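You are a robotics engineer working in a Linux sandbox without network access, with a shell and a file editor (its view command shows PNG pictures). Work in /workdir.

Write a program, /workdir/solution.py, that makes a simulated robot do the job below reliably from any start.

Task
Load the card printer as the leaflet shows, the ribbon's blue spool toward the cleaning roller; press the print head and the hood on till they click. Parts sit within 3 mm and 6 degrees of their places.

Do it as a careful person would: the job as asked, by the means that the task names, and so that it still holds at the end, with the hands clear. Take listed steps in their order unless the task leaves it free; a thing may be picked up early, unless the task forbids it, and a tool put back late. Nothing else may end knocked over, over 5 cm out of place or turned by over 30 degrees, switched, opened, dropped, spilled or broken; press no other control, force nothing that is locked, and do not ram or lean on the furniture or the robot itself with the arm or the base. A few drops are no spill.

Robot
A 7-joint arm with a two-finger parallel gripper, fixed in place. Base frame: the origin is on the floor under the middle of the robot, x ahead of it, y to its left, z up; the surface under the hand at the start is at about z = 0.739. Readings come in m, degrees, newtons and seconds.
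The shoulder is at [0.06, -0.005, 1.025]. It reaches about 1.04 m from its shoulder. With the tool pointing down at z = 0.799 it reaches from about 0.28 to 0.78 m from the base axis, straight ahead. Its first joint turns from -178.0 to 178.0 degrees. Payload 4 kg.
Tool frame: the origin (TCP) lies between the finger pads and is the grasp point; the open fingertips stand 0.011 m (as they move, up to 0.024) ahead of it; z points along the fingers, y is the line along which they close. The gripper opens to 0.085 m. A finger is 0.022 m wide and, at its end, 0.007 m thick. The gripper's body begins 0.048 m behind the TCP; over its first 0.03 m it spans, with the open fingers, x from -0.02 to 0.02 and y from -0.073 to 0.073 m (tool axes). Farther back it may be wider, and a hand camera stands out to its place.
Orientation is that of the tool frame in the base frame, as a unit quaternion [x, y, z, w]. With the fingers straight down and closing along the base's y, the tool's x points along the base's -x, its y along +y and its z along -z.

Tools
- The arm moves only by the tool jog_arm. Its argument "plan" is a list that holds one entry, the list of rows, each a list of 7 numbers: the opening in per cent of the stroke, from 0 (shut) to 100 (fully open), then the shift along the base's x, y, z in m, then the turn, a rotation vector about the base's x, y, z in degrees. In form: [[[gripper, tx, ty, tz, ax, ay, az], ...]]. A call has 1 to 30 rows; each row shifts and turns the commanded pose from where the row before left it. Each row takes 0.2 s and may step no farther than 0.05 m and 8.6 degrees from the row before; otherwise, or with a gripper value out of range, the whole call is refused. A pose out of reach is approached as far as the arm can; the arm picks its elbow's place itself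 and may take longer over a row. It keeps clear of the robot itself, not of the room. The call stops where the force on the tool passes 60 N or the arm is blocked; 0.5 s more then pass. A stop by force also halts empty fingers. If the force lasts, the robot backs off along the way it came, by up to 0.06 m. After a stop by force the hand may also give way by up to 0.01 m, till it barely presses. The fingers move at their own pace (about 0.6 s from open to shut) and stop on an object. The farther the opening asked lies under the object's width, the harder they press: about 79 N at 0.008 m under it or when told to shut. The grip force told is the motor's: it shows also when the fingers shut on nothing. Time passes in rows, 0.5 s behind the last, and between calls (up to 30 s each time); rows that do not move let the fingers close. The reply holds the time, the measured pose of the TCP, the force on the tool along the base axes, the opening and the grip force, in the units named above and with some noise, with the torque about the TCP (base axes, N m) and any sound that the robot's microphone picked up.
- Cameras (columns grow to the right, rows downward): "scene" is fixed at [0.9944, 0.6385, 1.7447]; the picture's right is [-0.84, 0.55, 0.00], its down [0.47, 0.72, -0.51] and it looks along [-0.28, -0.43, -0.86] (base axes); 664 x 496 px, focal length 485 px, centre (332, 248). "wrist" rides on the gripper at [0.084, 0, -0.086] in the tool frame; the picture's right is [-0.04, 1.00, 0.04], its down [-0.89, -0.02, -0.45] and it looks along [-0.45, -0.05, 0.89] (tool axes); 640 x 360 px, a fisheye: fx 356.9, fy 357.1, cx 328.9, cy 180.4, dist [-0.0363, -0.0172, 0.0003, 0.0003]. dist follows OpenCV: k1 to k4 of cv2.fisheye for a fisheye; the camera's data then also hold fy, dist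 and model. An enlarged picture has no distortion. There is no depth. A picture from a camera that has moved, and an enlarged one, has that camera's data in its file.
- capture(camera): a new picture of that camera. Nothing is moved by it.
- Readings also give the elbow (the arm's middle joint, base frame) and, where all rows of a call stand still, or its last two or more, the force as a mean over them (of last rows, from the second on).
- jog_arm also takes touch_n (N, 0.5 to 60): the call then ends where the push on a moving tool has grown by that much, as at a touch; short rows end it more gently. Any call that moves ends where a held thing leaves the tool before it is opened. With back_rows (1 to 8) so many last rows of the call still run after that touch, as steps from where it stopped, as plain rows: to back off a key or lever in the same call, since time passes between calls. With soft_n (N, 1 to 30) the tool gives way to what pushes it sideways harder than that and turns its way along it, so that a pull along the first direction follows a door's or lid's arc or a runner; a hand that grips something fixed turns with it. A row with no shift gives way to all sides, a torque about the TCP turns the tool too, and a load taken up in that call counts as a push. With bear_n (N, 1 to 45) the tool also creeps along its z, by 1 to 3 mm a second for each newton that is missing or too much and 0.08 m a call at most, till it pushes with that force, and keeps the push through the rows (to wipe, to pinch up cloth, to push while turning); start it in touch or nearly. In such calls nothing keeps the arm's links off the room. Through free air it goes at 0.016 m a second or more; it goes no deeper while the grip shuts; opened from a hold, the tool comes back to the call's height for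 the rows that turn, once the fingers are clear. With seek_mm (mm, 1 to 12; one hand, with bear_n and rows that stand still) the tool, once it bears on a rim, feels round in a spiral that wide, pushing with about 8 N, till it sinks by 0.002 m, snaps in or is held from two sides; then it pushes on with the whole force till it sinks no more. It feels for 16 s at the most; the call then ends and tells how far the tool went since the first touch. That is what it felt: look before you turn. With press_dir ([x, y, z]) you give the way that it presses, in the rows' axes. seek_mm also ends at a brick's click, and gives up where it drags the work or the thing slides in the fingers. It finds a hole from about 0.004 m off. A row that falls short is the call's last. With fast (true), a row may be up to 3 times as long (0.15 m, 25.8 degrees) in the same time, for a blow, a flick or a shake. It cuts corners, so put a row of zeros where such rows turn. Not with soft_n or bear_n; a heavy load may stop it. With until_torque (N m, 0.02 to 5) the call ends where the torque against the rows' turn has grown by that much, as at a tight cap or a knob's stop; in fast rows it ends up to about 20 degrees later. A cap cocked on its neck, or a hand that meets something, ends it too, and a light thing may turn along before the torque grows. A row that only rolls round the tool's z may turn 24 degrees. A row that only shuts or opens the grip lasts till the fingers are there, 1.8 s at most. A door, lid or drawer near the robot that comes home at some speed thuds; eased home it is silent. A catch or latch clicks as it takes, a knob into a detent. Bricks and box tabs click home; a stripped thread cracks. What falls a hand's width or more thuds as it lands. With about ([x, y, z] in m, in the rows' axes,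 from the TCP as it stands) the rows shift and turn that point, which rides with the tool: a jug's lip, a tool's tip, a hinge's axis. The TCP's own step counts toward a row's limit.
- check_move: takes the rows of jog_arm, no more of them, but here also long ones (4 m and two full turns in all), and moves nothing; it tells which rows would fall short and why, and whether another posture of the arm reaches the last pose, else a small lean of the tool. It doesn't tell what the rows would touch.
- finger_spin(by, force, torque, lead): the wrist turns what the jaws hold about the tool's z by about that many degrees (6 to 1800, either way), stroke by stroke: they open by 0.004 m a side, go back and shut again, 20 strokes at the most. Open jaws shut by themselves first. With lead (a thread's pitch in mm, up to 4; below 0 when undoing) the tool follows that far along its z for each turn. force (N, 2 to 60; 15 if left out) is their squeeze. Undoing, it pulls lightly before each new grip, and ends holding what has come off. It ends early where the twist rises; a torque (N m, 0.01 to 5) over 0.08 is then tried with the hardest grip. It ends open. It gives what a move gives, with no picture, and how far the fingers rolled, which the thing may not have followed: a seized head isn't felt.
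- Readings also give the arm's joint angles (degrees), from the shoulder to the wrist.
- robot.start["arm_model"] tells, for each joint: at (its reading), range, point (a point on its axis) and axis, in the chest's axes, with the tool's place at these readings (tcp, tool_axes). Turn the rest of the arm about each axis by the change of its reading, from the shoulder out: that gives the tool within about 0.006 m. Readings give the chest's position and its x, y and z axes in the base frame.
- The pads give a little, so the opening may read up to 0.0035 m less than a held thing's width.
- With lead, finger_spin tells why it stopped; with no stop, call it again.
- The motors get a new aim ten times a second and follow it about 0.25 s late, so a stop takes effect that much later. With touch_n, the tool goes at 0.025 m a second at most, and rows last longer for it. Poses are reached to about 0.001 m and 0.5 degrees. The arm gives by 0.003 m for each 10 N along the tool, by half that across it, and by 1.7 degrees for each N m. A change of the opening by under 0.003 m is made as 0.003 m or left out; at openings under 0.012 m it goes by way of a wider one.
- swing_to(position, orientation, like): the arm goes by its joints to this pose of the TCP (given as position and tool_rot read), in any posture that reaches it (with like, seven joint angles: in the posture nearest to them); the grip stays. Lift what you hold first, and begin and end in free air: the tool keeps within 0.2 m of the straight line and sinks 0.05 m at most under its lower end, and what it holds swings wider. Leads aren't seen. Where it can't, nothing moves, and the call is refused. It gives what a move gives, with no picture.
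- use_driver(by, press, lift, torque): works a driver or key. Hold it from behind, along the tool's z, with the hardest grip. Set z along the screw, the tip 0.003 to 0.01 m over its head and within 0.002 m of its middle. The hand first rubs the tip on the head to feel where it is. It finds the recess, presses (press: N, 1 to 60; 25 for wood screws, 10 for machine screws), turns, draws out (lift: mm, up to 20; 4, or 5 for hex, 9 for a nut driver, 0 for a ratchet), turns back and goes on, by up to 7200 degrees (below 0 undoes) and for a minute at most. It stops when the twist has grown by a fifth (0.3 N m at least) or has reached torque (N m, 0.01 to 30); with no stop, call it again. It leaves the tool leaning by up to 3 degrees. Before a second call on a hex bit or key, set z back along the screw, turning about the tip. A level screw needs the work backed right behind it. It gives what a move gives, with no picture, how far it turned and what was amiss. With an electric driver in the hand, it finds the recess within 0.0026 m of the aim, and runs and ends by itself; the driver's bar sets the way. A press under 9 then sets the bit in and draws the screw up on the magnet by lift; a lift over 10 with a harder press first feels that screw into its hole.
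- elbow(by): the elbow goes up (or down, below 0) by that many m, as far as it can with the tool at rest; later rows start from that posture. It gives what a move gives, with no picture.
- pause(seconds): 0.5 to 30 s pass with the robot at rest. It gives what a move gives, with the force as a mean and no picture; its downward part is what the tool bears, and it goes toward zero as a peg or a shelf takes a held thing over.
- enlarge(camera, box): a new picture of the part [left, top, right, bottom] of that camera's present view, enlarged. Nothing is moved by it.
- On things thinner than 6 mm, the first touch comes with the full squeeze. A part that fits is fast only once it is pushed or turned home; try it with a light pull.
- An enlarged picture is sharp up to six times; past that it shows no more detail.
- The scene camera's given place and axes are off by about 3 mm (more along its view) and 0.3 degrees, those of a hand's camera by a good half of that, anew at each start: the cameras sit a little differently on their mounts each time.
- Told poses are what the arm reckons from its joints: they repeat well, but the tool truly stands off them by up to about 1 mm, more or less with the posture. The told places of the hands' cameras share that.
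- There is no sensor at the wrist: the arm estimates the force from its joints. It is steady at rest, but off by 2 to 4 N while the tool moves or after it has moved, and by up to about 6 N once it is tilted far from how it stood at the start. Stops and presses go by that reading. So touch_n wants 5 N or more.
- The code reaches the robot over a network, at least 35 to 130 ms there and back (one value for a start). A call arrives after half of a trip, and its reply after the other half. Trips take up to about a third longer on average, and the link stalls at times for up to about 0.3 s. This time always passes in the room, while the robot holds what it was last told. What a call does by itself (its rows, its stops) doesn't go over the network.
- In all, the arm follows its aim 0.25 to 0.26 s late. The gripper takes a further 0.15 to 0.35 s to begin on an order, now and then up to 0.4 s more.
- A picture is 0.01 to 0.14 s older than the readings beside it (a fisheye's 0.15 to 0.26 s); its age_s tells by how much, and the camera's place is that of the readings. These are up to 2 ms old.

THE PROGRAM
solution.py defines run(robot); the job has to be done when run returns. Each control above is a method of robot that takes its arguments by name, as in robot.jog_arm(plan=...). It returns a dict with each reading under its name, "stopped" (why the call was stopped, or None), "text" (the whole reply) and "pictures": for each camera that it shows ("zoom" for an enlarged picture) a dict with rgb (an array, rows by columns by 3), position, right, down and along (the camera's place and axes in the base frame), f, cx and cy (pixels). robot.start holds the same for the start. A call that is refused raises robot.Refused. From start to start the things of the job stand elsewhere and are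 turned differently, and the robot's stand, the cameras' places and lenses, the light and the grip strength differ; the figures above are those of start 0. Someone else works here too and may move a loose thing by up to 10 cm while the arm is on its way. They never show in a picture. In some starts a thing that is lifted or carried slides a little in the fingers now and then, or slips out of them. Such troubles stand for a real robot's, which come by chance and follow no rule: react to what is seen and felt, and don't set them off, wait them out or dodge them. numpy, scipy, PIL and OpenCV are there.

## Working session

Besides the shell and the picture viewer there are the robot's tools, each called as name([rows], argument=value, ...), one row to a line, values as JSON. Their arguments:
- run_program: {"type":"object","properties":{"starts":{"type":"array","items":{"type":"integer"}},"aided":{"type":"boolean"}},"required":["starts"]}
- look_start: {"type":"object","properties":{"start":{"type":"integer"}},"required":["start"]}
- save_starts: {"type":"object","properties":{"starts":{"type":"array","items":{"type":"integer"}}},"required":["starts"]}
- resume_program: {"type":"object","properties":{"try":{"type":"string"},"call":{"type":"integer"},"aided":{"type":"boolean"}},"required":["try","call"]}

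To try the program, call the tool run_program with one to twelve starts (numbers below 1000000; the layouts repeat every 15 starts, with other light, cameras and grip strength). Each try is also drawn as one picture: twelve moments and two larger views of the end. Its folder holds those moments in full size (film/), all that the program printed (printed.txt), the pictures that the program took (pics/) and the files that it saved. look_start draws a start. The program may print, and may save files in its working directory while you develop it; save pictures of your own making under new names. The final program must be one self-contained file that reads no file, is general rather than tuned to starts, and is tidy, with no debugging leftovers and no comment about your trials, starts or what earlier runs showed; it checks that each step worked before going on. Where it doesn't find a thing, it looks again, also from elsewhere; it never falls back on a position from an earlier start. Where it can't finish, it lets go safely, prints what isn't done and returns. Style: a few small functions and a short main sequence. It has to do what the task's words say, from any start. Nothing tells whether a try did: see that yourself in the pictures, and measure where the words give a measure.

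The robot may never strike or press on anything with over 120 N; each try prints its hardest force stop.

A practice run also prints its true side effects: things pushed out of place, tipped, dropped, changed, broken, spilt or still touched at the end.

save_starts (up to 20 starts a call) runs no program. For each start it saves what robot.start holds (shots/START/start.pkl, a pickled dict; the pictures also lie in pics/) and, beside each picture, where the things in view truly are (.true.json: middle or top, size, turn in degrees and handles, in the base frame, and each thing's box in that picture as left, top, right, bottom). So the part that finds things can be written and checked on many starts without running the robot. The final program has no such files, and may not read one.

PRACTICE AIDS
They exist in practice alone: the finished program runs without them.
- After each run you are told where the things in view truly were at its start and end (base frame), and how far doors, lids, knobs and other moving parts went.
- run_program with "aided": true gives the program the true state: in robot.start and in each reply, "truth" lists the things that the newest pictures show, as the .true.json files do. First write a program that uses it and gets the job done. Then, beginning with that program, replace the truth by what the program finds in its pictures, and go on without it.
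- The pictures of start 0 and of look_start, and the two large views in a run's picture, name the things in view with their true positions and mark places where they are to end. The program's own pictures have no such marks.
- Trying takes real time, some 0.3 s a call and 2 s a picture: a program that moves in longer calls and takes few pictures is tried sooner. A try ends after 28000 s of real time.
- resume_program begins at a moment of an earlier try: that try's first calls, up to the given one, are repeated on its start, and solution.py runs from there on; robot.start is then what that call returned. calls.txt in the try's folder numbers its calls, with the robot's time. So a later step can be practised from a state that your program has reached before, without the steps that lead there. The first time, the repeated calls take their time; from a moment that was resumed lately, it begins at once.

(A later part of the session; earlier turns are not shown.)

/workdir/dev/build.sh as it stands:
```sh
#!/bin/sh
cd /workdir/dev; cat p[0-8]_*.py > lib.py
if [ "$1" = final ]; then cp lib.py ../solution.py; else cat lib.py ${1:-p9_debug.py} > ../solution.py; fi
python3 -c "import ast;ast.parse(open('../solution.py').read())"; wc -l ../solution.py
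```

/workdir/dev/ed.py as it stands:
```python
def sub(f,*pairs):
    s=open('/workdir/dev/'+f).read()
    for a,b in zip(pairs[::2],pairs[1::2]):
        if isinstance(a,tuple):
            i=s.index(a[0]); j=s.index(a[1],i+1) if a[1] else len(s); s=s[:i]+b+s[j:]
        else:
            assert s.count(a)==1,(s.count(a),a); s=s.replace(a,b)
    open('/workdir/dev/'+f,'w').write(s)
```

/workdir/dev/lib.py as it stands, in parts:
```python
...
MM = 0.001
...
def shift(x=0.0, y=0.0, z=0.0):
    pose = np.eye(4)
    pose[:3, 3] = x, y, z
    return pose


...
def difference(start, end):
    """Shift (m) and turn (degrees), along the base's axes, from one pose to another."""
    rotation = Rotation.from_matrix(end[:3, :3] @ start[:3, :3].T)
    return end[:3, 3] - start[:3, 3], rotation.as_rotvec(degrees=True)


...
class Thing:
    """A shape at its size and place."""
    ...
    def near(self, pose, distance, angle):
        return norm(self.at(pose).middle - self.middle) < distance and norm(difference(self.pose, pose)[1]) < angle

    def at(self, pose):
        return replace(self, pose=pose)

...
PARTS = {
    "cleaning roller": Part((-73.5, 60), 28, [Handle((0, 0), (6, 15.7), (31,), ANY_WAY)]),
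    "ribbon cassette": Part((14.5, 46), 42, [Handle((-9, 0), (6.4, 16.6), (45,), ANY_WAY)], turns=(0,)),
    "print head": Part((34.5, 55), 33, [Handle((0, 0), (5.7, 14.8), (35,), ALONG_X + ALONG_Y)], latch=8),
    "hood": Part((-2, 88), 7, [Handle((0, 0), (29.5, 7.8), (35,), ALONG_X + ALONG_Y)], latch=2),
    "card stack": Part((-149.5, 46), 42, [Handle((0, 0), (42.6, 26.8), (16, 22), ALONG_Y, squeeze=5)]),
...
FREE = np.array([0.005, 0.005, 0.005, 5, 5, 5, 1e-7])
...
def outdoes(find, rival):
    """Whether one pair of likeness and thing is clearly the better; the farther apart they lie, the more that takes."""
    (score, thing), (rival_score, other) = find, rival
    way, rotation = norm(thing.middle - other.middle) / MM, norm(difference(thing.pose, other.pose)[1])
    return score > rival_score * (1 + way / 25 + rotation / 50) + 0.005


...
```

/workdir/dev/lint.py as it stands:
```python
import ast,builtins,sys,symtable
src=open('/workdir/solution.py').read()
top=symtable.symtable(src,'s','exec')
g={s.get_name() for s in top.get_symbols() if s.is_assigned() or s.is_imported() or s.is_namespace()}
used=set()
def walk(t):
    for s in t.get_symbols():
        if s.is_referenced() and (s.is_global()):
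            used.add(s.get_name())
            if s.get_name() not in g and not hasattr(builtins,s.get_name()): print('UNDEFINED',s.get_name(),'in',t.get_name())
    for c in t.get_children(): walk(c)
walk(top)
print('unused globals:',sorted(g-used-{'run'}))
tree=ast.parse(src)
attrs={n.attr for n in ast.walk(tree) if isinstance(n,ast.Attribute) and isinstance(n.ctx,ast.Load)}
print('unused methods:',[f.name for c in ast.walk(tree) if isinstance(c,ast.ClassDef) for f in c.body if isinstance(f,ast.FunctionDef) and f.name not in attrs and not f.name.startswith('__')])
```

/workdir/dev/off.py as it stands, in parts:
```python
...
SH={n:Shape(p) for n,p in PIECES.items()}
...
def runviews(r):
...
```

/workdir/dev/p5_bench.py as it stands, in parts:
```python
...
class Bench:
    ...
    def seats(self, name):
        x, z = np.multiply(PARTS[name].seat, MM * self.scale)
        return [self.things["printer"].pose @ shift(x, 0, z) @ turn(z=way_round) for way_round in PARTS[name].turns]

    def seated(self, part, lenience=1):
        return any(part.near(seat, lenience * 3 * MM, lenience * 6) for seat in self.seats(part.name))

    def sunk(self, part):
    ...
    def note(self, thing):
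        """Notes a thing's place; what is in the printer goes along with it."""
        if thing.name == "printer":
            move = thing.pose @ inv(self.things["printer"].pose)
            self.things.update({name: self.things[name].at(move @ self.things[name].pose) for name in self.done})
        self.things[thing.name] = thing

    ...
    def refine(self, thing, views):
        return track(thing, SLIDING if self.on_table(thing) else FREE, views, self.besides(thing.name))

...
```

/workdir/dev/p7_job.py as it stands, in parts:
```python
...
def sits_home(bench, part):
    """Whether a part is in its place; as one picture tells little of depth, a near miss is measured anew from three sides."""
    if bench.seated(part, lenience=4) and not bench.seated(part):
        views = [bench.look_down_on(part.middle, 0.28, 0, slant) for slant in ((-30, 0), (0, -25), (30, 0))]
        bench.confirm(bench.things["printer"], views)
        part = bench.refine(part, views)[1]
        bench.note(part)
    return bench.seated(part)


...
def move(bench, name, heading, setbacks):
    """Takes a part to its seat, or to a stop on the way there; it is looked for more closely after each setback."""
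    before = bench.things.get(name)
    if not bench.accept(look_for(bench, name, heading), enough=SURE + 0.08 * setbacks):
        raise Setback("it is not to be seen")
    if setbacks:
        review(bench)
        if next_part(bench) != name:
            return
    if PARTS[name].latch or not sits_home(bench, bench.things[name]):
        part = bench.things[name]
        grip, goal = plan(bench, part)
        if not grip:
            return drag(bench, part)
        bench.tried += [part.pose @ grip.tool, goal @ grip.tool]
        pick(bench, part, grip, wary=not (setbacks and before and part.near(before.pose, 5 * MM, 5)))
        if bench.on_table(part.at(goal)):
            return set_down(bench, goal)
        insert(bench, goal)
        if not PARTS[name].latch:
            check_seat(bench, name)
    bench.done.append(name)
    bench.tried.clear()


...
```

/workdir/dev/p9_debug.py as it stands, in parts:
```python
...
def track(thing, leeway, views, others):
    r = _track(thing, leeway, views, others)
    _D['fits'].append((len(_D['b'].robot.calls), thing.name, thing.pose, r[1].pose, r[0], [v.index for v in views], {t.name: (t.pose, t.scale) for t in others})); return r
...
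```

```bash
cd /workdir/dev; cat rb.py; cat vw.py; cat p3_vision.py
```

```text
"""bench as it was at a call of a run"""
from feas import *
def benchat(run,call):
    r=glob.glob(f'/workdir/runs/{run}*')[0]; d=pickle.load(open(r+'/log.pkl','rb')); s=int(r.split('start')[1].strip('/').split('_')[0])
    b=fakebench(s if glob.glob(f"../shots/{s}") else s%15); k=d['things']['printer'][1]
    c,nm,p0,p1,sc,vs,oth=[f for f in d['fits'] if f[0]<=call][-1]
    b.things={n:Thing(n,SH[n],*x) for n,x in oth.items()}; b.things[nm]=Thing(nm,SH[nm],p1,k); b.scale=k; b.table=b.things['printer'].pose[2,3]; b.table_axes,b.table_spans=d['axes'],d['spans']
    b.arm.reading=[x[2] for x in d['calls'][:call] if 'position' in x[2]][-1]
    return b,d,nm
if __name__=='__main__':
    b,d,nm=benchat('023_start28',171); p=b.things[nm]
    g,goal=plan(b,p); print(goal[:3,3],b.table_spans)
    b.load=p.at(inv(b.arm.tool)@p.pose); del b.things[nm]; b.arm.opening=16
    T=shift(z=HOVER)@goal@inv(b.load.pose); e=b.arm.nearest_posture(T); np.set_printoptions(precision=1); print(b.arm.joints,e)
    sl=lambda j:b.slack(j,b.arm.skeleton(j)[1],28,b.besides(),b.load)
    for j in (b.arm.joints,e):
        for h,w in b.arm.ways_up(j): print(round(h,2),[round(sl(x)*1e3) for x in w])
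    print([round(sl(j-20*np.eye(7)[1])*1e3) for j in np.linspace(b.arm.joints,e,12)])
"""vw.py run call [call...]: overlays of the fits made after those calls"""
from off import *
s,d,V=runviews(sys.argv[1]); ims=[]
import os
Z=int(os.environ.get('Z',400))
for v in V: v.mount=d['mounts'][v.camera]
for c,nm,p0,p1,sc,vs,oth in d['fits']:
    if str(c) in sys.argv[2:] and os.environ.get('N','') in nm:
        t=Thing(nm,SH[nm],p1,d['things']['printer'][1]); O=[Thing(n,SH[n],*x) for n,x in oth.items()]
        for i in vs:
            v=V[i]; crop=int(np.clip(1.6*t.radius*v.focal/norm(t.middle-v.eye),40,v.size.min()//2))
            im=draw(v,[t]+[o for o in O if o.name=='printer'],O,crop=crop,zoom=Z/2/crop); cv2.putText(im,f'{c} {nm} {sc:.2f}/{likeness(t,[v],O):.2f}',(3,14),0,.45,(0,255,255),1); ims.append(im)
mont(ims,'/tmp/a.png',min(len(ims),1280//Z),1,False)
# ---------------------------------------------------------------- seeing

# Mean and spread of each paint's lightness, red less green and blue less green, relative to the table.
TINTS = np.array([
    [(-0.1, 0.0, 0.0), (0.35, 0.016, 0.02)], [(0.38, 0.05, 0.05), (0.22, 0.02, 0.022)],
    [(-0.85, 0.035, 0.065), (0.4, 0.03, 0.035)], [(-0.65, -0.19, -0.13), (0.4, 0.06, 0.07)],
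    [(-0.75, -0.07, 0.3), (0.5, 0.06, 0.08)], [(-0.45, 0.36, 0.2), (0.4, 0.1, 0.06)],
    [(-0.95, -0.2, 0.16), (0.45, 0.08, 0.05)], [(-0.35, 0.33, -0.12), (0.3, 0.07, 0.06)],
    [(0.05, 0.04, 0.045), (0.5, 0.02, 0.026)], [(-0.6, 0.01, 0.095), (0.35, 0.022, 0.028)],
    [(-0.32, 0.16, -0.05), (0.3, 0.04, 0.04)], [(-0.15, -0.03, 0.11), (0.45, 0.04, 0.045)]], np.float32)
LOOKALIKES = {METAL: (WHITE, DARK, SLATE), PALE: (WHITE,), DARK: (SLATE,), SLATE: (DARK,)}

# Likeness that ends a search, that will do if a search yields no better, and that will do where a thing is expected.
SURE, FOUND, CONFIRMED = 0.45, 0.3, 0.17

# Leeway of a fit: shifts (m), turns (degrees) and growth.
FIXED = np.full(7, 1e-7)
SLIDING = np.array([0.02, 0.02, 1e-7, 1e-7, 1e-7, 10, 1e-7])
UNSIZED = np.array([0.02, 0.02, 0.01, 0.02, 0.02, 10, 0.05])
SAGGING = np.array([0.0003, 0.0003, 0.005, 0.3, 0.3, 1, 1e-7])
FREE = np.array([0.005, 0.005, 0.005, 5, 5, 5, 1e-7])
MOUNT_ERROR = {"wrist": np.repeat([0.002, 0.004, 0.25], (2, 1, 3)), "scene": np.repeat([0.005, 0.01, 0.4], (2, 1, 3))}
ARM_ERROR = {"wrist": np.repeat([0.0006, 0.06], 3)}


def camera_pose(picture):
    return frame(picture["right"], picture["down"], picture["along"], picture["position"])


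class View:
    """An undistorted picture with its camera's place."""

    def __init__(self, camera, picture, mount, limbs, table_colour):
        self.camera, self.mount, self.limbs, self.table_colour = camera, mount, limbs, table_colour
        self.told = camera_pose(picture)
        self.focal, self.centre = picture["f"], np.array([picture["cx"], picture["cy"]]) - 0.5
        self.image = cv2.GaussianBlur(picture["rgb"].astype(np.float32), (0, 0), 0.9)
        self.size = np.array(self.image.shape[1::-1])

    @property
    def pose(self):
        return self.told @ self.mount

    @property
    def eye(self):
        return self.pose[:3, 3]

    def project(self, points):
        local = apply(inv(self.pose), points)
        return local[..., :2] / np.maximum(local[..., 2:], 1e-4) * self.focal + self.centre

    def frames(self, pixels):
        return ((pixels > 3) & (pixels < self.size - 4)).all(-1)

    def shows(self, points, things):
        shown = self.frames(self.project(points))
        for thing in (*things, *self.limbs):
            shown[shown] = ~thing.hides(points[shown], self.eye)
        return shown

    def sketch(self, things):
        """The paint that these things should show at each pixel."""
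        canvas = np.full(self.size[::-1], TABLE, np.uint8)
        solids = [(thing.outward(solid.corners), solid.paint) for thing in things for solid in thing.shape.solids]
        for corners, paint in sorted(solids, key=lambda solid: solid[0][:, 2].max()):
            if ((corners - self.eye) @ self.pose[:3, 2] > 5 * MM).all():
                cv2.fillConvexPoly(canvas, cv2.convexHull(self.project(corners).round().astype(np.int32)), paint)
        return canvas

    def uncovered(self, things):
        """A mask of the picture without its border, the hand and these things."""
        return np.pad(self.sketch([*things, *self.limbs])[1:-1, 1:-1] == TABLE, 1).astype(np.float32)

    def discounting(self, things):
        """A copy in which a colour counts less where one of these things accounts for it."""
        view, sketch = copy(self), self.sketch(things)
        view.paints = np.array([np.where(np.isin(sketch, (paint, *LOOKALIKES.get(paint, ()))), 0.4 * suited, suited)
                                for paint, suited in enumerate(self.paints)])
        return view

    def cells(self, pixels):
        """Rows and columns of the picture at these pixels."""
        whole = np.clip(pixels + 0.5, 0, self.size - 1).astype(int)
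        return whole[..., 1], whole[..., 0]

    @cached_property
    def paints(self):
        """For each paint, a map of how well the pixels suit it, from 0 to 1."""
        red, green, blue = np.moveaxis(self.image / self.table_colour, -1, 0)
        total = red + green + blue + 0.15
        tint = np.stack([np.log(total / 3.15), (red - green) / total, (blue - green) / total], -1)
        odds = np.array([np.exp(-0.5 * (((tint - mean) / width) ** 2).sum(-1)) / width.prod() for mean, width in TINTS])
        maps = odds / (odds + odds[TABLE] + odds.max(0) / 30 + 1)
        maps[TABLE] = odds[TABLE] / (odds[TABLE] + odds[1:].max(0) + 10)
        return maps * self.uncovered([])

    def suits(self, paints, points):
        return self.paints[(paints, *self.cells(self.project(points)))]

    def outline(self, thing, others):
        """The thing's edge samples that this view should show."""
        edges = thing.shape.edges[thing.plainness(thing.shape.edges, self.eye) > 0]
        return edges[self.shows(thing.outward(edges[:, 0]), [thing, *others])]

    def match(self, thing, edges, reach):
        """Looks across each edge for a step of colour: its direction, offset, strength and the span searched."""
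        points = thing.outward(edges[:, 0])
        pixels = self.project(points)
        along = unit(self.project(thing.outward(edges[:, 0] + MM * edges[:, 1])) - pixels)
        across = along[:, ::-1] * (1, -1)
        span = max(2.0, reach * self.focal / np.median(norm(points - self.eye, axis=1)))
        offsets = np.arange(-round(2 * span) - 2, round(2 * span) + 3) / 2
        lines = pixels[:, None] + offsets[:, None] * across[:, None]
        colours = np.mean([cv2.remap(self.image, (lines + side * along[:, None]).astype(np.float32), None,
                                     cv2.INTER_LINEAR, borderMode=cv2.BORDER_REPLICATE) for side in range(-2, 3)], 0)
        slope = norm(colours[:, 2:] - colours[:, :-2], axis=2)
        before, here, after = slope[:, :-2], slope[:, 1:-1], slope[:, 2:]
        peaks = here * ((here >= before) & (here > after))
        best = np.arange(len(edges)), (np.sqrt(peaks) * np.exp(-(offsets[2:-2] / span) ** 2)).argmax(1)
        fraction = (before - after)[best] / np.minimum((before - 2 * here + after)[best], -1e-6)
        return across, offsets[2:-2][best[1]] + np.clip(fraction, -1, 1) / 4, np.clip((peaks[best] - 2) / 4, 0, 1), span


def fit(leeways, views, others=(), reaches=(5, 4, 3, 2, 1.5, 1, 1), sway=None):
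    """Moves things, each within its leeway, till their edges lie on those of the pictures.

    The cameras named in sway may move as well; the views keep that correction.
    """
    first, sway = list(leeways), sway or {}
    things, mounts = first, [view.mount for view in views]
    widths = np.concatenate([*leeways.values(), *sway.values()])
    columns = {camera: 7 * len(first) + 6 * i + np.arange(6) for i, camera in enumerate(sway)}
    steps = np.zeros(len(widths))
    for count, reach in enumerate(reaches):
        if count % 3 == 0:
            outlines = [(i, view, view.outline(thing, [*others, *things[:i], *things[i + 1:]]))
                        for i, thing in enumerate(things) for view in views]
        stiffness, pull = np.diag(widths ** -2), -steps / widths ** 2
        for i, view, edges in outlines:
            if not len(edges):
                continue
            across, offsets, strengths, span = view.match(things[i], edges, reach * MM)
            points = things[i].outward(edges[:, 0])
            local, arms = apply(inv(view.pose), points), points - things[i].pose[:3, 3]
            gain = np.c_[across, -(across * local[:, :2]).sum(1) / local[:, 2]] * view.focal / local[:, 2:]
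            base_gain = gain @ view.pose[:3, :3].T
            rates = np.zeros((len(edges), len(widths)))
            rates[:, 7 * i:7 * i + 7] = np.c_[base_gain, np.radians(np.cross(arms, base_gain)), (base_gain * arms).sum(1)]
            if view.camera in sway:
                rates[:, columns[view.camera]] = -np.c_[gain, np.radians(np.cross(local, gain))]
            weights = 0.15 * strengths * things[i].plainness(edges, view.eye) / (1 + (3 * offsets / span) ** 2)
            stiffness += rates.T @ (rates * weights[:, None])
            pull += rates.T @ (weights * offsets)
        steps += np.linalg.solve(stiffness, pull)
        things = [thing.stepped(steps[7 * i:7 * i + 7]) for i, thing in enumerate(first)]
        for view, mount in zip(views, mounts):
            if view.camera in sway:
                view.mount = mount @ nudge(steps[columns[view.camera]])
    return things


def likeness(thing, views, others=()):
    """How well the pictures bear out the thing's edges and colours at this place, from 0 to 1.

    A place counts for little if hardly any of the thing would show there, or if it lies within another thing.
    """
    skin, paints = thing.outward(thing.shape.skin[:800]), thing.shape.paints[:800]
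    unshaded = (thing.shape.normals[:800] @ thing.pose[2, :3] > 0.3) | (paints == DARK)
    samples = np.r_[np.flatnonzero(unshaded), np.flatnonzero(~unshaded)[::8]]
    hits, weights, colours = [np.zeros(10)], [np.ones(10)], [np.zeros(5)]
    for view in views:
        outline = view.outline(thing, others)
        if len(outline):
            _, offsets, strengths, span = view.match(thing, outline, MM)
            hits.append(strengths * (abs(offsets) < 0.6 * span))
            weights.append(np.maximum(hits[-1], thing.plainness(outline, view.eye)))
        shown = samples[view.shows(skin[samples], [thing, *others])]
        colours.append(view.suits(paints[shown], skin[shown]))
    hits, weights, colours = map(np.concatenate, (hits, weights, colours))
    buried = (room(skin[:200], others, MM) < -2 * MM).mean()
    return hits.sum() / weights.sum() * colours.sum() / max(len(colours), len(views) * len(samples) / 8) / (1 + 10 * buried)


def grid(middle, half_x, half_y, spacing):
    xs, ys = (np.arange(-half, half + spacing / 2, spacing) for half in (half_x, half_y))
    return middle + np.array(list(product(xs, ys, [0.0])))


def stencil(thing):
    """Points on top of a thing with their paints, the rarer ones favoured, and points on the table round it."""
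    skin, normals = thing.outward(thing.shape.skin), thing.shape.normals @ thing.pose[:3, :3].T
    top = (normals[:, 2] > 0.3) & ~thing.hides(skin, thing.middle + 100 * UP)
    flat = skin[top] * (1, 1, 0)
    ring = flat + unit(flat) * (0.006 + thing.radius / 10)
    ring = ring[~thing.hides(flat + 0.8 * (ring - flat), thing.middle + 100 * UP)]
    count, paints = int(40 + 600 * thing.radius), thing.shape.paints[top]
    chosen = np.argsort(np.arange(len(paints)) * np.sqrt(np.bincount(paints)[paints]))[:count]
    return skin[top][chosen], paints[chosen], ring[:count // 2]


def guesses(thing, attitude, spots, views, others, count, apart=0.7):
    """The places at which the thing's colours fit best, if it rests in this attitude on one of the spots.

    The share apart of a place's score goes by how bare the table is round it.
    """
    model = thing.resting(attitude, (0, 0, 0))
    top, paints, ring = stencil(model)
    masks = [view.uncovered(others) for view in views]

    def agreement(points, paints):
        cells = [view.cells(view.project(points)) for view in views]
        suited = sum((view.paints[(paints, *cell)] * mask[cell]).mean(-1) for view, mask, cell in zip(views, masks, cells))
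        return suited / (0.2 + sum(mask[cell].mean(-1) for mask, cell in zip(masks, cells)))

    def score(yaw):
        surround = bare(spots[:, None] + apply(turn(z=yaw), ring), views).mean(1) if apart else 1
        return agreement(spots[:, None] + apply(turn(z=yaw), top), paints) ** 2 * (1 - apart + apart * surround)

    core = spots[:, None] + top[:12] * (0.4, 0.4, 1)
    spots = spots[sum(agreement(core, paint) for paint in set(paints)) > 0.4]
    yaws = np.arange(0, 360, np.clip(0.6 / thing.radius, 5, 12))
    scores = np.stack([score(yaw) for yaw in yaws], 1)
    found = []
    while len(found) < count and scores.max(initial=0) > 0.05:
        spot, yaw = np.unravel_index(scores.argmax(), scores.shape)
        found.append(model.at(shift(*spots[spot]) @ turn(z=yaws[yaw]) @ model.pose))
        alike = abs((yaws - yaws[yaw] + 180) % 360 - 180) < 25
        scores[np.ix_(norm(spots - spots[spot], axis=1) < min(thing.radius / 3, 0.02), alike)] = 0
        scores[norm(spots - spots[spot], axis=1) < thing.radius] *= 0.9
    return found


def bare(points, views):
    """How surely some picture shows the bare table at these points, from 0 to 1."""
    return np.max([view.suits(TABLE, points) for view in views], 0)


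def colour_breaks(middle, ways, views):
    """For each of these like directions, and each 5 mm out along it, the share of a line on which the table's colour ends."""
    spots, probe, level, breaks = grid(middle, 0.55, 1.1, 0.005), 0.012 * unit(ways.mean(0)), 0, 0
    for view in views:
        inner, outer = view.cells(view.project(spots - probe)), view.cells(view.project(spots + probe))
        on_table = view.paints[TABLE][inner] * view.uncovered([])[outer]
        contrast = norm(view.image[outer] - view.image[inner], axis=1) / norm(view.table_colour)
        level, breaks = level + on_table, breaks + on_table * np.maximum(1 - view.paints[TABLE][outer], contrast > 0.1)
    lines = (((spots - middle) @ way / 0.005).clip(0, 219).astype(int) for way in ways)
    return cv2.blur(np.array([np.bincount(line, breaks, 220) / (np.bincount(line, level, 220) + 20) for line in lines]), (5, 1))


def table_edges(middle, views):
    """The table's two axes and its span along each, from pairs of breaks in its colour that lie about its size apart."""
    turns = np.array([turn(z=yaw)[:3, :2].T for yaw in np.arange(-15, 15.1, 0.5)])
    shares = np.array([[colour_breaks(middle, side * turns[:, axis], views) for side in (-1, 1)] for axis in (0, 1)])
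    best = (shares ** 4).sum((0, 1, 3)).argmax()
    pairs = 0.005 * np.array(list(product(np.arange(0.5, shares.shape[-1]), repeat=2)))
    spans = [pairs[np.argmax(np.add.outer(low, high).ravel() - ((pairs.sum(1) - size) / 0.07) ** 2)] * (-1, 1)
             for (low, high), size in zip(shares[:, :, best], TABLE_SIZE * MM)]
    return turns[best], (turns[best] @ middle)[:, None] + spans


def best_fit(candidates, leeway, views, others, reaches=(7, 5, 4, 3, 2, 1.5, 1, 1)):
    """Fits each candidate; gives the best likeness and the thing that has it."""
    fitted = [fit({thing: leeway}, views, others, reaches)[0] for thing in candidates]
    return max(((likeness(thing, views, others), thing) for thing in fitted), key=itemgetter(0), default=(0, None))


def size_up(candidates, views, others):
    """The best fit for a large thing of unknown size; it is tried anew from all round, since inner lines can mislead it."""
    best, ways = (0, None), 0.025 * np.array([(0, 0), (1, 0), (-1, 0), (0, 1), (0, -1)])
    while candidates:
        score, found = best_fit(candidates, UNSIZED, views, others, (20, 15, 12, 9, 7, 5, 3, 2, 1))
        candidates = [found.stepped(np.r_[way, np.zeros(4), growth])
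                      for way, growth in product(ways, (-0.06, 0, 0.1)) if score > best[0] + 0.02]
        best = max(best, (score, found), key=itemgetter(0))
    return best


def close_in(candidates, views, others):
    """The best fit from rough guesses in any attitude; the best few are shaken and fitted anew while in doubt."""
    chance, finds = np.random.default_rng(0), []
    for enough in np.linspace(0.7, FOUND, 6):
        finds = sorted(finds + [best_fit([thing], 2 * FREE, views, others) for thing in candidates], key=itemgetter(0))[-6:]
        if finds[-1][0] > enough:
            break
        candidates = [thing.stepped(chance.normal(0, FREE * (1.5, 1.5, 1.5, 1.5, 1.5, 4, 0))) for _, thing in finds * 6]
    return finds[-1]


def outdoes(find, rival):
    """Whether one pair of likeness and thing is clearly the better; the farther apart they lie, the more that takes."""
    (score, thing), (rival_score, other) = find, rival
    way, rotation = norm(thing.middle - other.middle) / MM, norm(difference(thing.pose, other.pose)[1])
    return score > rival_score * (1 + way / 25 + rotation / 50) + 0.005


def track(thing, leeway, views, others):
    """Like best_fit, starting from the thing, and then from all round it for as long as that clearly helps."""
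    hops = np.diag([MM] * 3 + [1.2] * 3 + [0])[leeway > np.repeat([2 * MM, 2, 1], (3, 3, 1))]
    reaches = (4, 3, 2, 1.5, 1, 1)
    best = best_fit([thing], leeway, views, others, reaches)
    for hop, skipped in ((6, 0), (2, 3)):
        steps = hop * np.r_[hops, -hops]
        while outdoes(find := best_fit(map(best[1].stepped, steps), leeway, views, others, reaches[skipped:]), best):
            best = find
    return best
```

```bash
cd /workdir/dev; export OMP_NUM_THREADS=1; cat > w1.py <<'E'
from off import *
np.set_printoptions(precision=1,suppress=True)
s,d,V=runviews(sys.argv[1]); k=d['things']['printer'][1]
for v in V: v.mount=d['mounts'][v.camera]
for c,nm,p0,p1,sc,vs,oth in d['fits']:
    st=d['calls'][c-1][3]
    if nm=='card weight' and ('check_seat' in st or 'sits_home' in st):
        P=oth['printer'][0]; seat=lambda n:P@shift(PARTS[n].seat[0]*MM*k,0,PARTS[n].seat[1]*MM*k)
        e=lambda p:(inv(seat(nm))@p)[:3,3]*1e3
        O=[Thing(n,SH[n],seat(n) if n=='card stack' else x[0],x[1]) for n,x in oth.items()]
        vv=[V[i] for i in vs]
        a=track(Thing(nm,SH[nm],p0,k),FREE,vv,O); b=track(Thing(nm,SH[nm],seat(nm),k),FREE,vv,O)
        print(c,len(vs),f'{sc:.2f}',e(p1),f'| stack seated {a[0]:.2f}',e(a[1].pose),f'| from seat {b[0]:.2f}',e(b[1].pose))
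E
python3 w1.py 043_start100; python3 w1.py 042_start88; python3 w1.py 040_start69; N=weight python3 vw.py 043_start100 387
```

```text
332 2 0.62 [0.4 0.7 1.1] | stack seated 0.77 [0.3 0.7 1.1] | from seat 0.77 [0.4 0.7 1.1]
387 3 0.79 [-0.2  1.   3.1] | stack seated 0.80 [-0.6  0.9  1.6] | from seat 0.79 [-0.5  0.9  1.6]
400 3 0.77 [0.4 0.9 3.2] | stack seated 0.77 [0.4 0.9 3.2] | from seat 0.80 [-0.5  0.7  2. ]
432 2 0.73 [1.  0.6 1.9] | stack seated 0.75 [0.8 0.5 0.8] | from seat 0.77 [0.9 0.5 1. ]
449 3 0.80 [0.9 1.  3.3] | stack seated 0.83 [0.5 0.9 1.9] | from seat 0.82 [0.2 0.8 1.9]
462 3 0.78 [0.7 0.9 1.9] | stack seated 0.82 [0.7 0.9 1.9] | from seat 0.83 [0.3 0.8 1.6]
479 3 0.81 [0.8 1.  2. ] | stack seated 0.83 [0.4 1.  1.3] | from seat 0.83 [0.3 1.  1.4]
335 2 0.70 [-0.3  0.1  4.7] | stack seated 0.85 [0.3 0.4 0.4] | from seat 0.83 [0.3 0.3 0.4]
345 3 0.82 [0.4 0.2 3.2] | stack seated 0.86 [0.  0.1 1.7] | from seat 0.86 [0.  0.1 1.7]
367 3 0.83 [0.4 0.1 2.7] | stack seated 0.86 [0.  0.  1.4] | from seat 0.87 [0.  0.1 1.2]
387 2 0.80 [0.7 9.5 2.2] | stack seated 0.80 [0.7 9.6 2.2] | from seat 0.80 [0.7 9.3 2.2]
396 3 0.77 [ 1.1 10.   3.2] | stack seated 0.77 [ 1.1 10.   3.1] | from seat 0.38 [-0.3 -0.4 -0.8]
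417 3 0.79 [ 0.7 10.   2.9] | stack seated 0.79 [ 0.7 10.   2.8] | from seat 0.36 [-0.7 -0.2 -0. ]
449 2 0.84 [0.4 0.1 3.1] | stack seated 0.82 [ 0.7 -1.2  0.7] | from seat 0.80 [ 0.5 -0.7  1.6]
458 3 0.75 [ 0.  -0.9  2.7] | stack seated 0.77 [ 0.  -1.   2.9] | from seat 0.78 [-0.3 -0.8  1.9]
496 3 0.80 [ 0.1 -0.7  2.8] | stack seated 0.80 [ 0.1 -0.7  2.8] | from seat 0.84 [ 0.7 -0.6  0.2]
```

View /tmp/a.png

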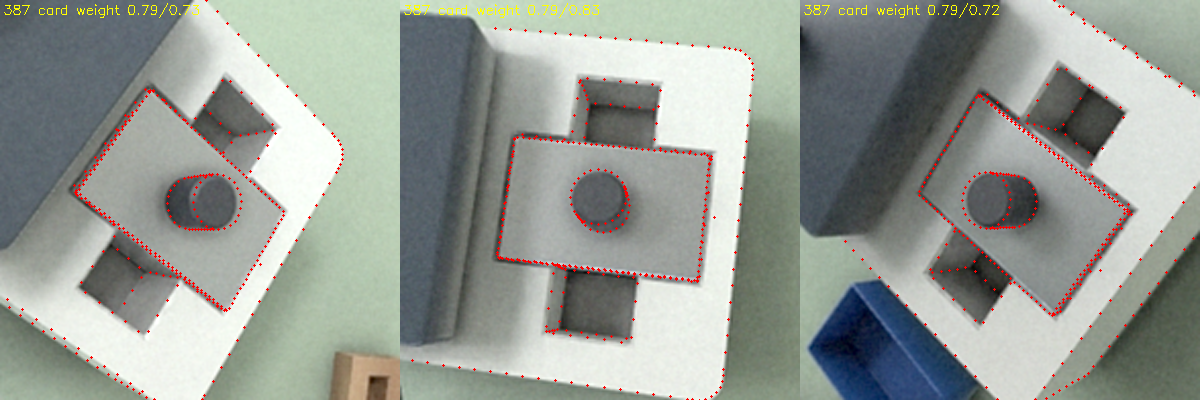

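```bash
cd /workdir/dev; python3 - <<'E'
from ed import sub
sub('p5_bench.py','''    def seated(self, part, lenience=1):
        return any(part.near(seat, lenience * 3 * MM, lenience * 6) for seat in self.seats(part.name))
''','''    def at_home(self, part):
        """The part right in its seat, the nearest way round."""
        return part.at(min(self.seats(part.name), key=lambda seat: norm(difference(part.pose, seat)[1])))

    def seated(self, part, lenience=1):
        return part.near(self.at_home(part).pose, lenience * 3 * MM, lenience * 6)
''')
sub('p7_job.py','''        part = bench.refine(part, views)[1]
        bench.note(part)
''','''        astray, home = (bench.refine(start, views) for start in (part, bench.at_home(part)))
        part = (astray if outdoes(astray, home) else home)[1]
        bench.note(part)
''','''    bench.done.append(name)
''','''    bench.note(bench.at_home(bench.things[name]))
    bench.done.append(name)
''')
E
cat p8_run.py; ./build.sh; python3 lint.py
```

```text
def survey(bench):
    for heading in (0, 60, -60):
        try:
            bench.survey(heading)
            return True
        except (Setback, bench.robot.Refused) as setback:
            print(f"survey: {setback}")
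    return False


def run(robot):
    bench = Bench(robot)
    if survey(bench):
        load_printer(bench)
    with suppress(Setback, robot.Refused):
        bench.withdraw()
    missing = [name for name in PARTS if name not in bench.done]
    print("Not done: " + ", ".join(missing) if missing else "The printer is loaded.")
1629 ../solution.py
unused globals: ['json', 'time']
unused methods: []
```

run_program(starts=[99,100,90,92,93,94], aided=true)

```text
start 99: the program ran to its end; ended at 723 s after 343 calls; force stops 0; side effects: none; picture: runs/044_start99/film.png
truly, at the start (base frame, m): cleaning roller middle [0.663, 0.292, 0.768], turned 86.0 degrees; ribbon cassette middle [0.89, -0.319, 0.776], turned 112.0 degrees; blank card stack middle [0.476, -0.302, 0.763], turned -28.0 degrees; card weight middle [0.574, 0.355, 0.758], turned -156.0 degrees; card catcher middle [0.657, 0.112, 0.762], turned -156.0 degrees; print head middle [0.441, 0.053, 0.753], turned 178.0 degrees; printer hood middle [0.455, -0.568, 0.772], turned 46.0 degrees; card printer middle [0.64, -0.175, 0.79], turned -93.0 degrees
truly, at the end (base frame, m): blank card stack middle [0.649, -0.033, 0.806], turned 86.0 degrees; card weight middle [0.649, -0.033, 0.838], turned 86.0 degrees; card catcher middle [0.631, -0.32, 0.777], turned 87.0 degrees; printer hood middle [0.64, -0.173, 0.856], turned 86.0 degrees; card printer middle [0.64, -0.175, 0.79], turned -94.0 degrees
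The printer is loaded.
AUDIT roller 0,-1,0/0,0 ssette 0,1,0/0,0  stack 1,-1,0/0,0 weight 1,-1,0/0,0 atcher 0,1,0/1,0 t head -1,0,0/0,0 hood 0,0,0/0,0 leaflet 4/-5 leant [] seeks [334] maxF 34

start 100: the program ran to its end; ended at 868 s after 386 calls; force stops 0; side effects: none; picture: runs/044_start100/film.png
truly, at the start (base frame, m): cleaning roller middle [0.516, 0.036, 0.76], turned -121.0 degrees; ribbon cassette middle [0.72, 0.75, 0.769], turned 80.0 degrees; blank card stack middle [0.643, -0.138, 0.754], turned 144.0 degrees; card weight middle [0.708, 0.594, 0.749], turned -132.0 degrees; card catcher middle [0.507, 0.236, 0.753], turned 60.0 degrees; print head middle [0.418, -0.12, 0.744], turned 10.0 degrees; printer hood middle [0.419, 0.532, 0.764], turned -109.0 degrees; card printer leaflet middle [0.346, 0.174, 0.862], turned 86.0 degrees
truly, at the end (base frame, m): card weight middle [0.633, 0.129, 0.835], turned -117.0 degrees; card catcher middle [0.766, 0.407, 0.77], turned 64.0 degrees; printer hood middle [0.698, 0.265, 0.855], turned -116.0 degrees; card printer middle [0.699, 0.267, 0.783], turned 64.0 degrees; card printer leaflet middle [0.346, 0.174, 0.862], turned 86.0 degrees
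The printer is loaded.
AUDIT roller 0,-1,1/0,0 ssette -1,0,1/0,0  stack 0,-1,0/0,0 weight 0,-1,0/-1,0 atcher -1,1,1/0,0 t head -1,0,0/0,0 hood 0,0,1/0,0 leaflet 8/-7 leant [] seeks [328] maxF 29

start 90: the program ran to its end; ended at 600 s after 297 calls; force stops 0; side effects: none; picture: runs/044_start90/film.png
truly, at the start (base frame, m): cleaning roller middle [0.701, -0.131, 0.765], turned -118.0 degrees; ribbon cassette middle [0.704, 0.598, 0.773], turned -156.0 degrees; blank card stack middle [0.513, -0.125, 0.759], turned 173.0 degrees; card weight middle [0.822, 0.33, 0.754], turned -168.0 degrees; card catcher middle [0.695, -0.294, 0.758], turned 100.0 degrees; print head middle [0.51, 0.018, 0.749], turned -29.0 degrees; printer hood middle [0.469, 0.399, 0.769], turned -129.0 degrees; card printer leaflet middle [0.343, 0.055, 0.863], turned 88.0 degrees; print head rest middle [0.58, -0.278, 0.749], turned 52.0 degrees
truly, at the end (base frame, m): blank card stack middle [0.724, 0.003, 0.805], turned -72.0 degrees; card weight middle [0.724, 0.003, 0.839], turned 108.0 degrees; card catcher middle [0.631, 0.296, 0.774], turned 108.0 degrees; printer hood middle [0.678, 0.146, 0.858], turned -72.0 degrees; card printer middle [0.678, 0.147, 0.788], turned 108.0 degrees; card printer leaflet middle [0.343, 0.055, 0.863], turned 88.0 degrees
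The printer is loaded.
AUDIT roller 1,0,0/-1,0 ssette 1,-1,0/0,0  stack 1,1,-1/0,0 weight 1,1,0/0,0 atcher 1,-1,0/0,0 t head 1,0,0/-1,0 hood 1,0,0/0,0 leaflet 5/-7 leant [] seeks [] maxF 32

start 92: the program ran to its end; ended at 599 s after 288 calls; force stops 0; side effects: none; picture: runs/044_start92/film.png
truly, at the start (base frame, m): cleaning roller middle [0.591, -0.458, 0.767], turned -25.0 degrees; ribbon cassette middle [0.659, 0.427, 0.775], turned 147.0 degrees; blank card stack middle [0.464, -0.003, 0.76], turned -97.0 degrees; card weight middle [0.837, 0.21, 0.755], turned 98.0 degrees; card catcher middle [0.661, -0.315, 0.759], turned 102.0 degrees; print head middle [0.478, -0.23, 0.75], turned 138.0 degrees; printer hood middle [0.466, 0.188, 0.771], turned 84.0 degrees; card printer leaflet middle [0.31, -0.138, 0.875], turned 87.0 degrees; card printer middle [0.663, 0.012, 0.79], turned 104.0 degrees
truly, at the end (base frame, m): blank card stack middle [0.699, -0.137, 0.808], turned -76.0 degrees; card weight middle [0.699, -0.137, 0.842], turned 103.0 degrees; card catcher middle [0.626, 0.165, 0.776], turned 103.0 degrees; printer hood middle [0.663, 0.01, 0.861], turned 104.0 degrees; card printer middle [0.663, 0.012, 0.79], turned 104.0 degrees
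The printer is loaded.
AUDIT roller 0,0,0/0,0 ssette 0,-1,0/0,0  stack 0,1,0/0,0 weight 0,1,0/-1,0 atcher 1,-1,0/-1,0 t head 0,-1,0/-1,0 hood 0,0,0/0,0 leaflet 4/-7 leant [] seeks [279] maxF 25

start 93: the program ran to its end; ended at 669 s after 342 calls; force stops 0; side effects: none; picture: runs/044_start93/film.png
truly, at the start (base frame, m): cleaning roller middle [0.698, -0.286, 0.77], turned 78.0 degrees; ribbon cassette middle [0.762, 0.323, 0.778], turned 7.0 degrees; blank card stack middle [0.473, 0.026, 0.764], turned 113.0 degrees; card weight middle [0.626, -0.387, 0.759], turned 178.0 degrees; card catcher middle [0.639, 0.369, 0.763], turned 95.0 degrees; print head middle [0.519, -0.29, 0.754], turned 38.0 degrees; printer hood middle [0.384, 0.267, 0.774], turned -58.0 degrees
truly, at the end (base frame, m): blank card stack middle [0.662, -0.18, 0.81], turned 100.0 degrees; card weight middle [0.661, -0.18, 0.843], turned -80.0 degrees; card catcher middle [0.606, 0.121, 0.779], turned -80.0 degrees; printer hood middle [0.634, -0.034, 0.863], turned -80.0 degrees; card printer middle [0.634, -0.032, 0.792], turned 100.0 degrees
card stack: it no longer lies where it was seen
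The printer is loaded.
AUDIT roller 0,-1,0/1,0 ssette 1,0,0/0,0  stack 0,-2,1/0,0 weight 1,-1,0/0,0 atcher 1,1,1/0,0 t head 1,0,0/1,0 hood 0,0,1/0,0 leaflet 4/-8 leant [] seeks [153] maxF 52

start 94: the program ran to its end; ended at 627 s after 317 calls; force stops 0; side effects: none; picture: runs/044_start94/film.png
truly, at the start (base frame, m): cleaning roller middle [0.646, -0.183, 0.759], turned 130.0 degrees; ribbon cassette middle [0.567, 0.397, 0.767], turned -109.0 degrees; blank card stack middle [0.48, -0.114, 0.753], turned -102.0 degrees; card weight middle [0.705, 0.356, 0.748], turned -45.0 degrees; card catcher middle [0.766, -0.201, 0.752], turned 13.0 degrees; print head middle [0.594, -0.372, 0.743], turned -13.0 degrees; printer hood middle [0.394, 0.3, 0.763], turned -74.0 degrees; card printer middle [0.62, 0.084, 0.781], turned 88.0 degrees; card printer leaflet middle [0.314, -0.037, 0.871], turned 88.0 degrees
truly, at the end (base frame, m): blank card stack middle [0.613, -0.064, 0.798], turned -92.0 degrees; card weight middle [0.614, -0.064, 0.831], turned -92.0 degrees; card catcher middle [0.626, 0.235, 0.768], turned -92.0 degrees; printer hood middle [0.62, 0.082, 0.85], turned -92.0 degrees; card printer middle [0.62, 0.084, 0.781], turned 88.0 degrees
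print head: it no longer lies where it was seen
The printer is loaded.
AUDIT roller 1,0,0/-1,0 ssette 1,0,0/0,0  stack 0,2,-1/0,0 weight 0,1,0/0,0 atcher 0,-1,0/0,0 t head 0,0,0/-1,0 hood 0,0,0/0,0 leaflet 5/-7 leant [] seeks [] maxF 25
```

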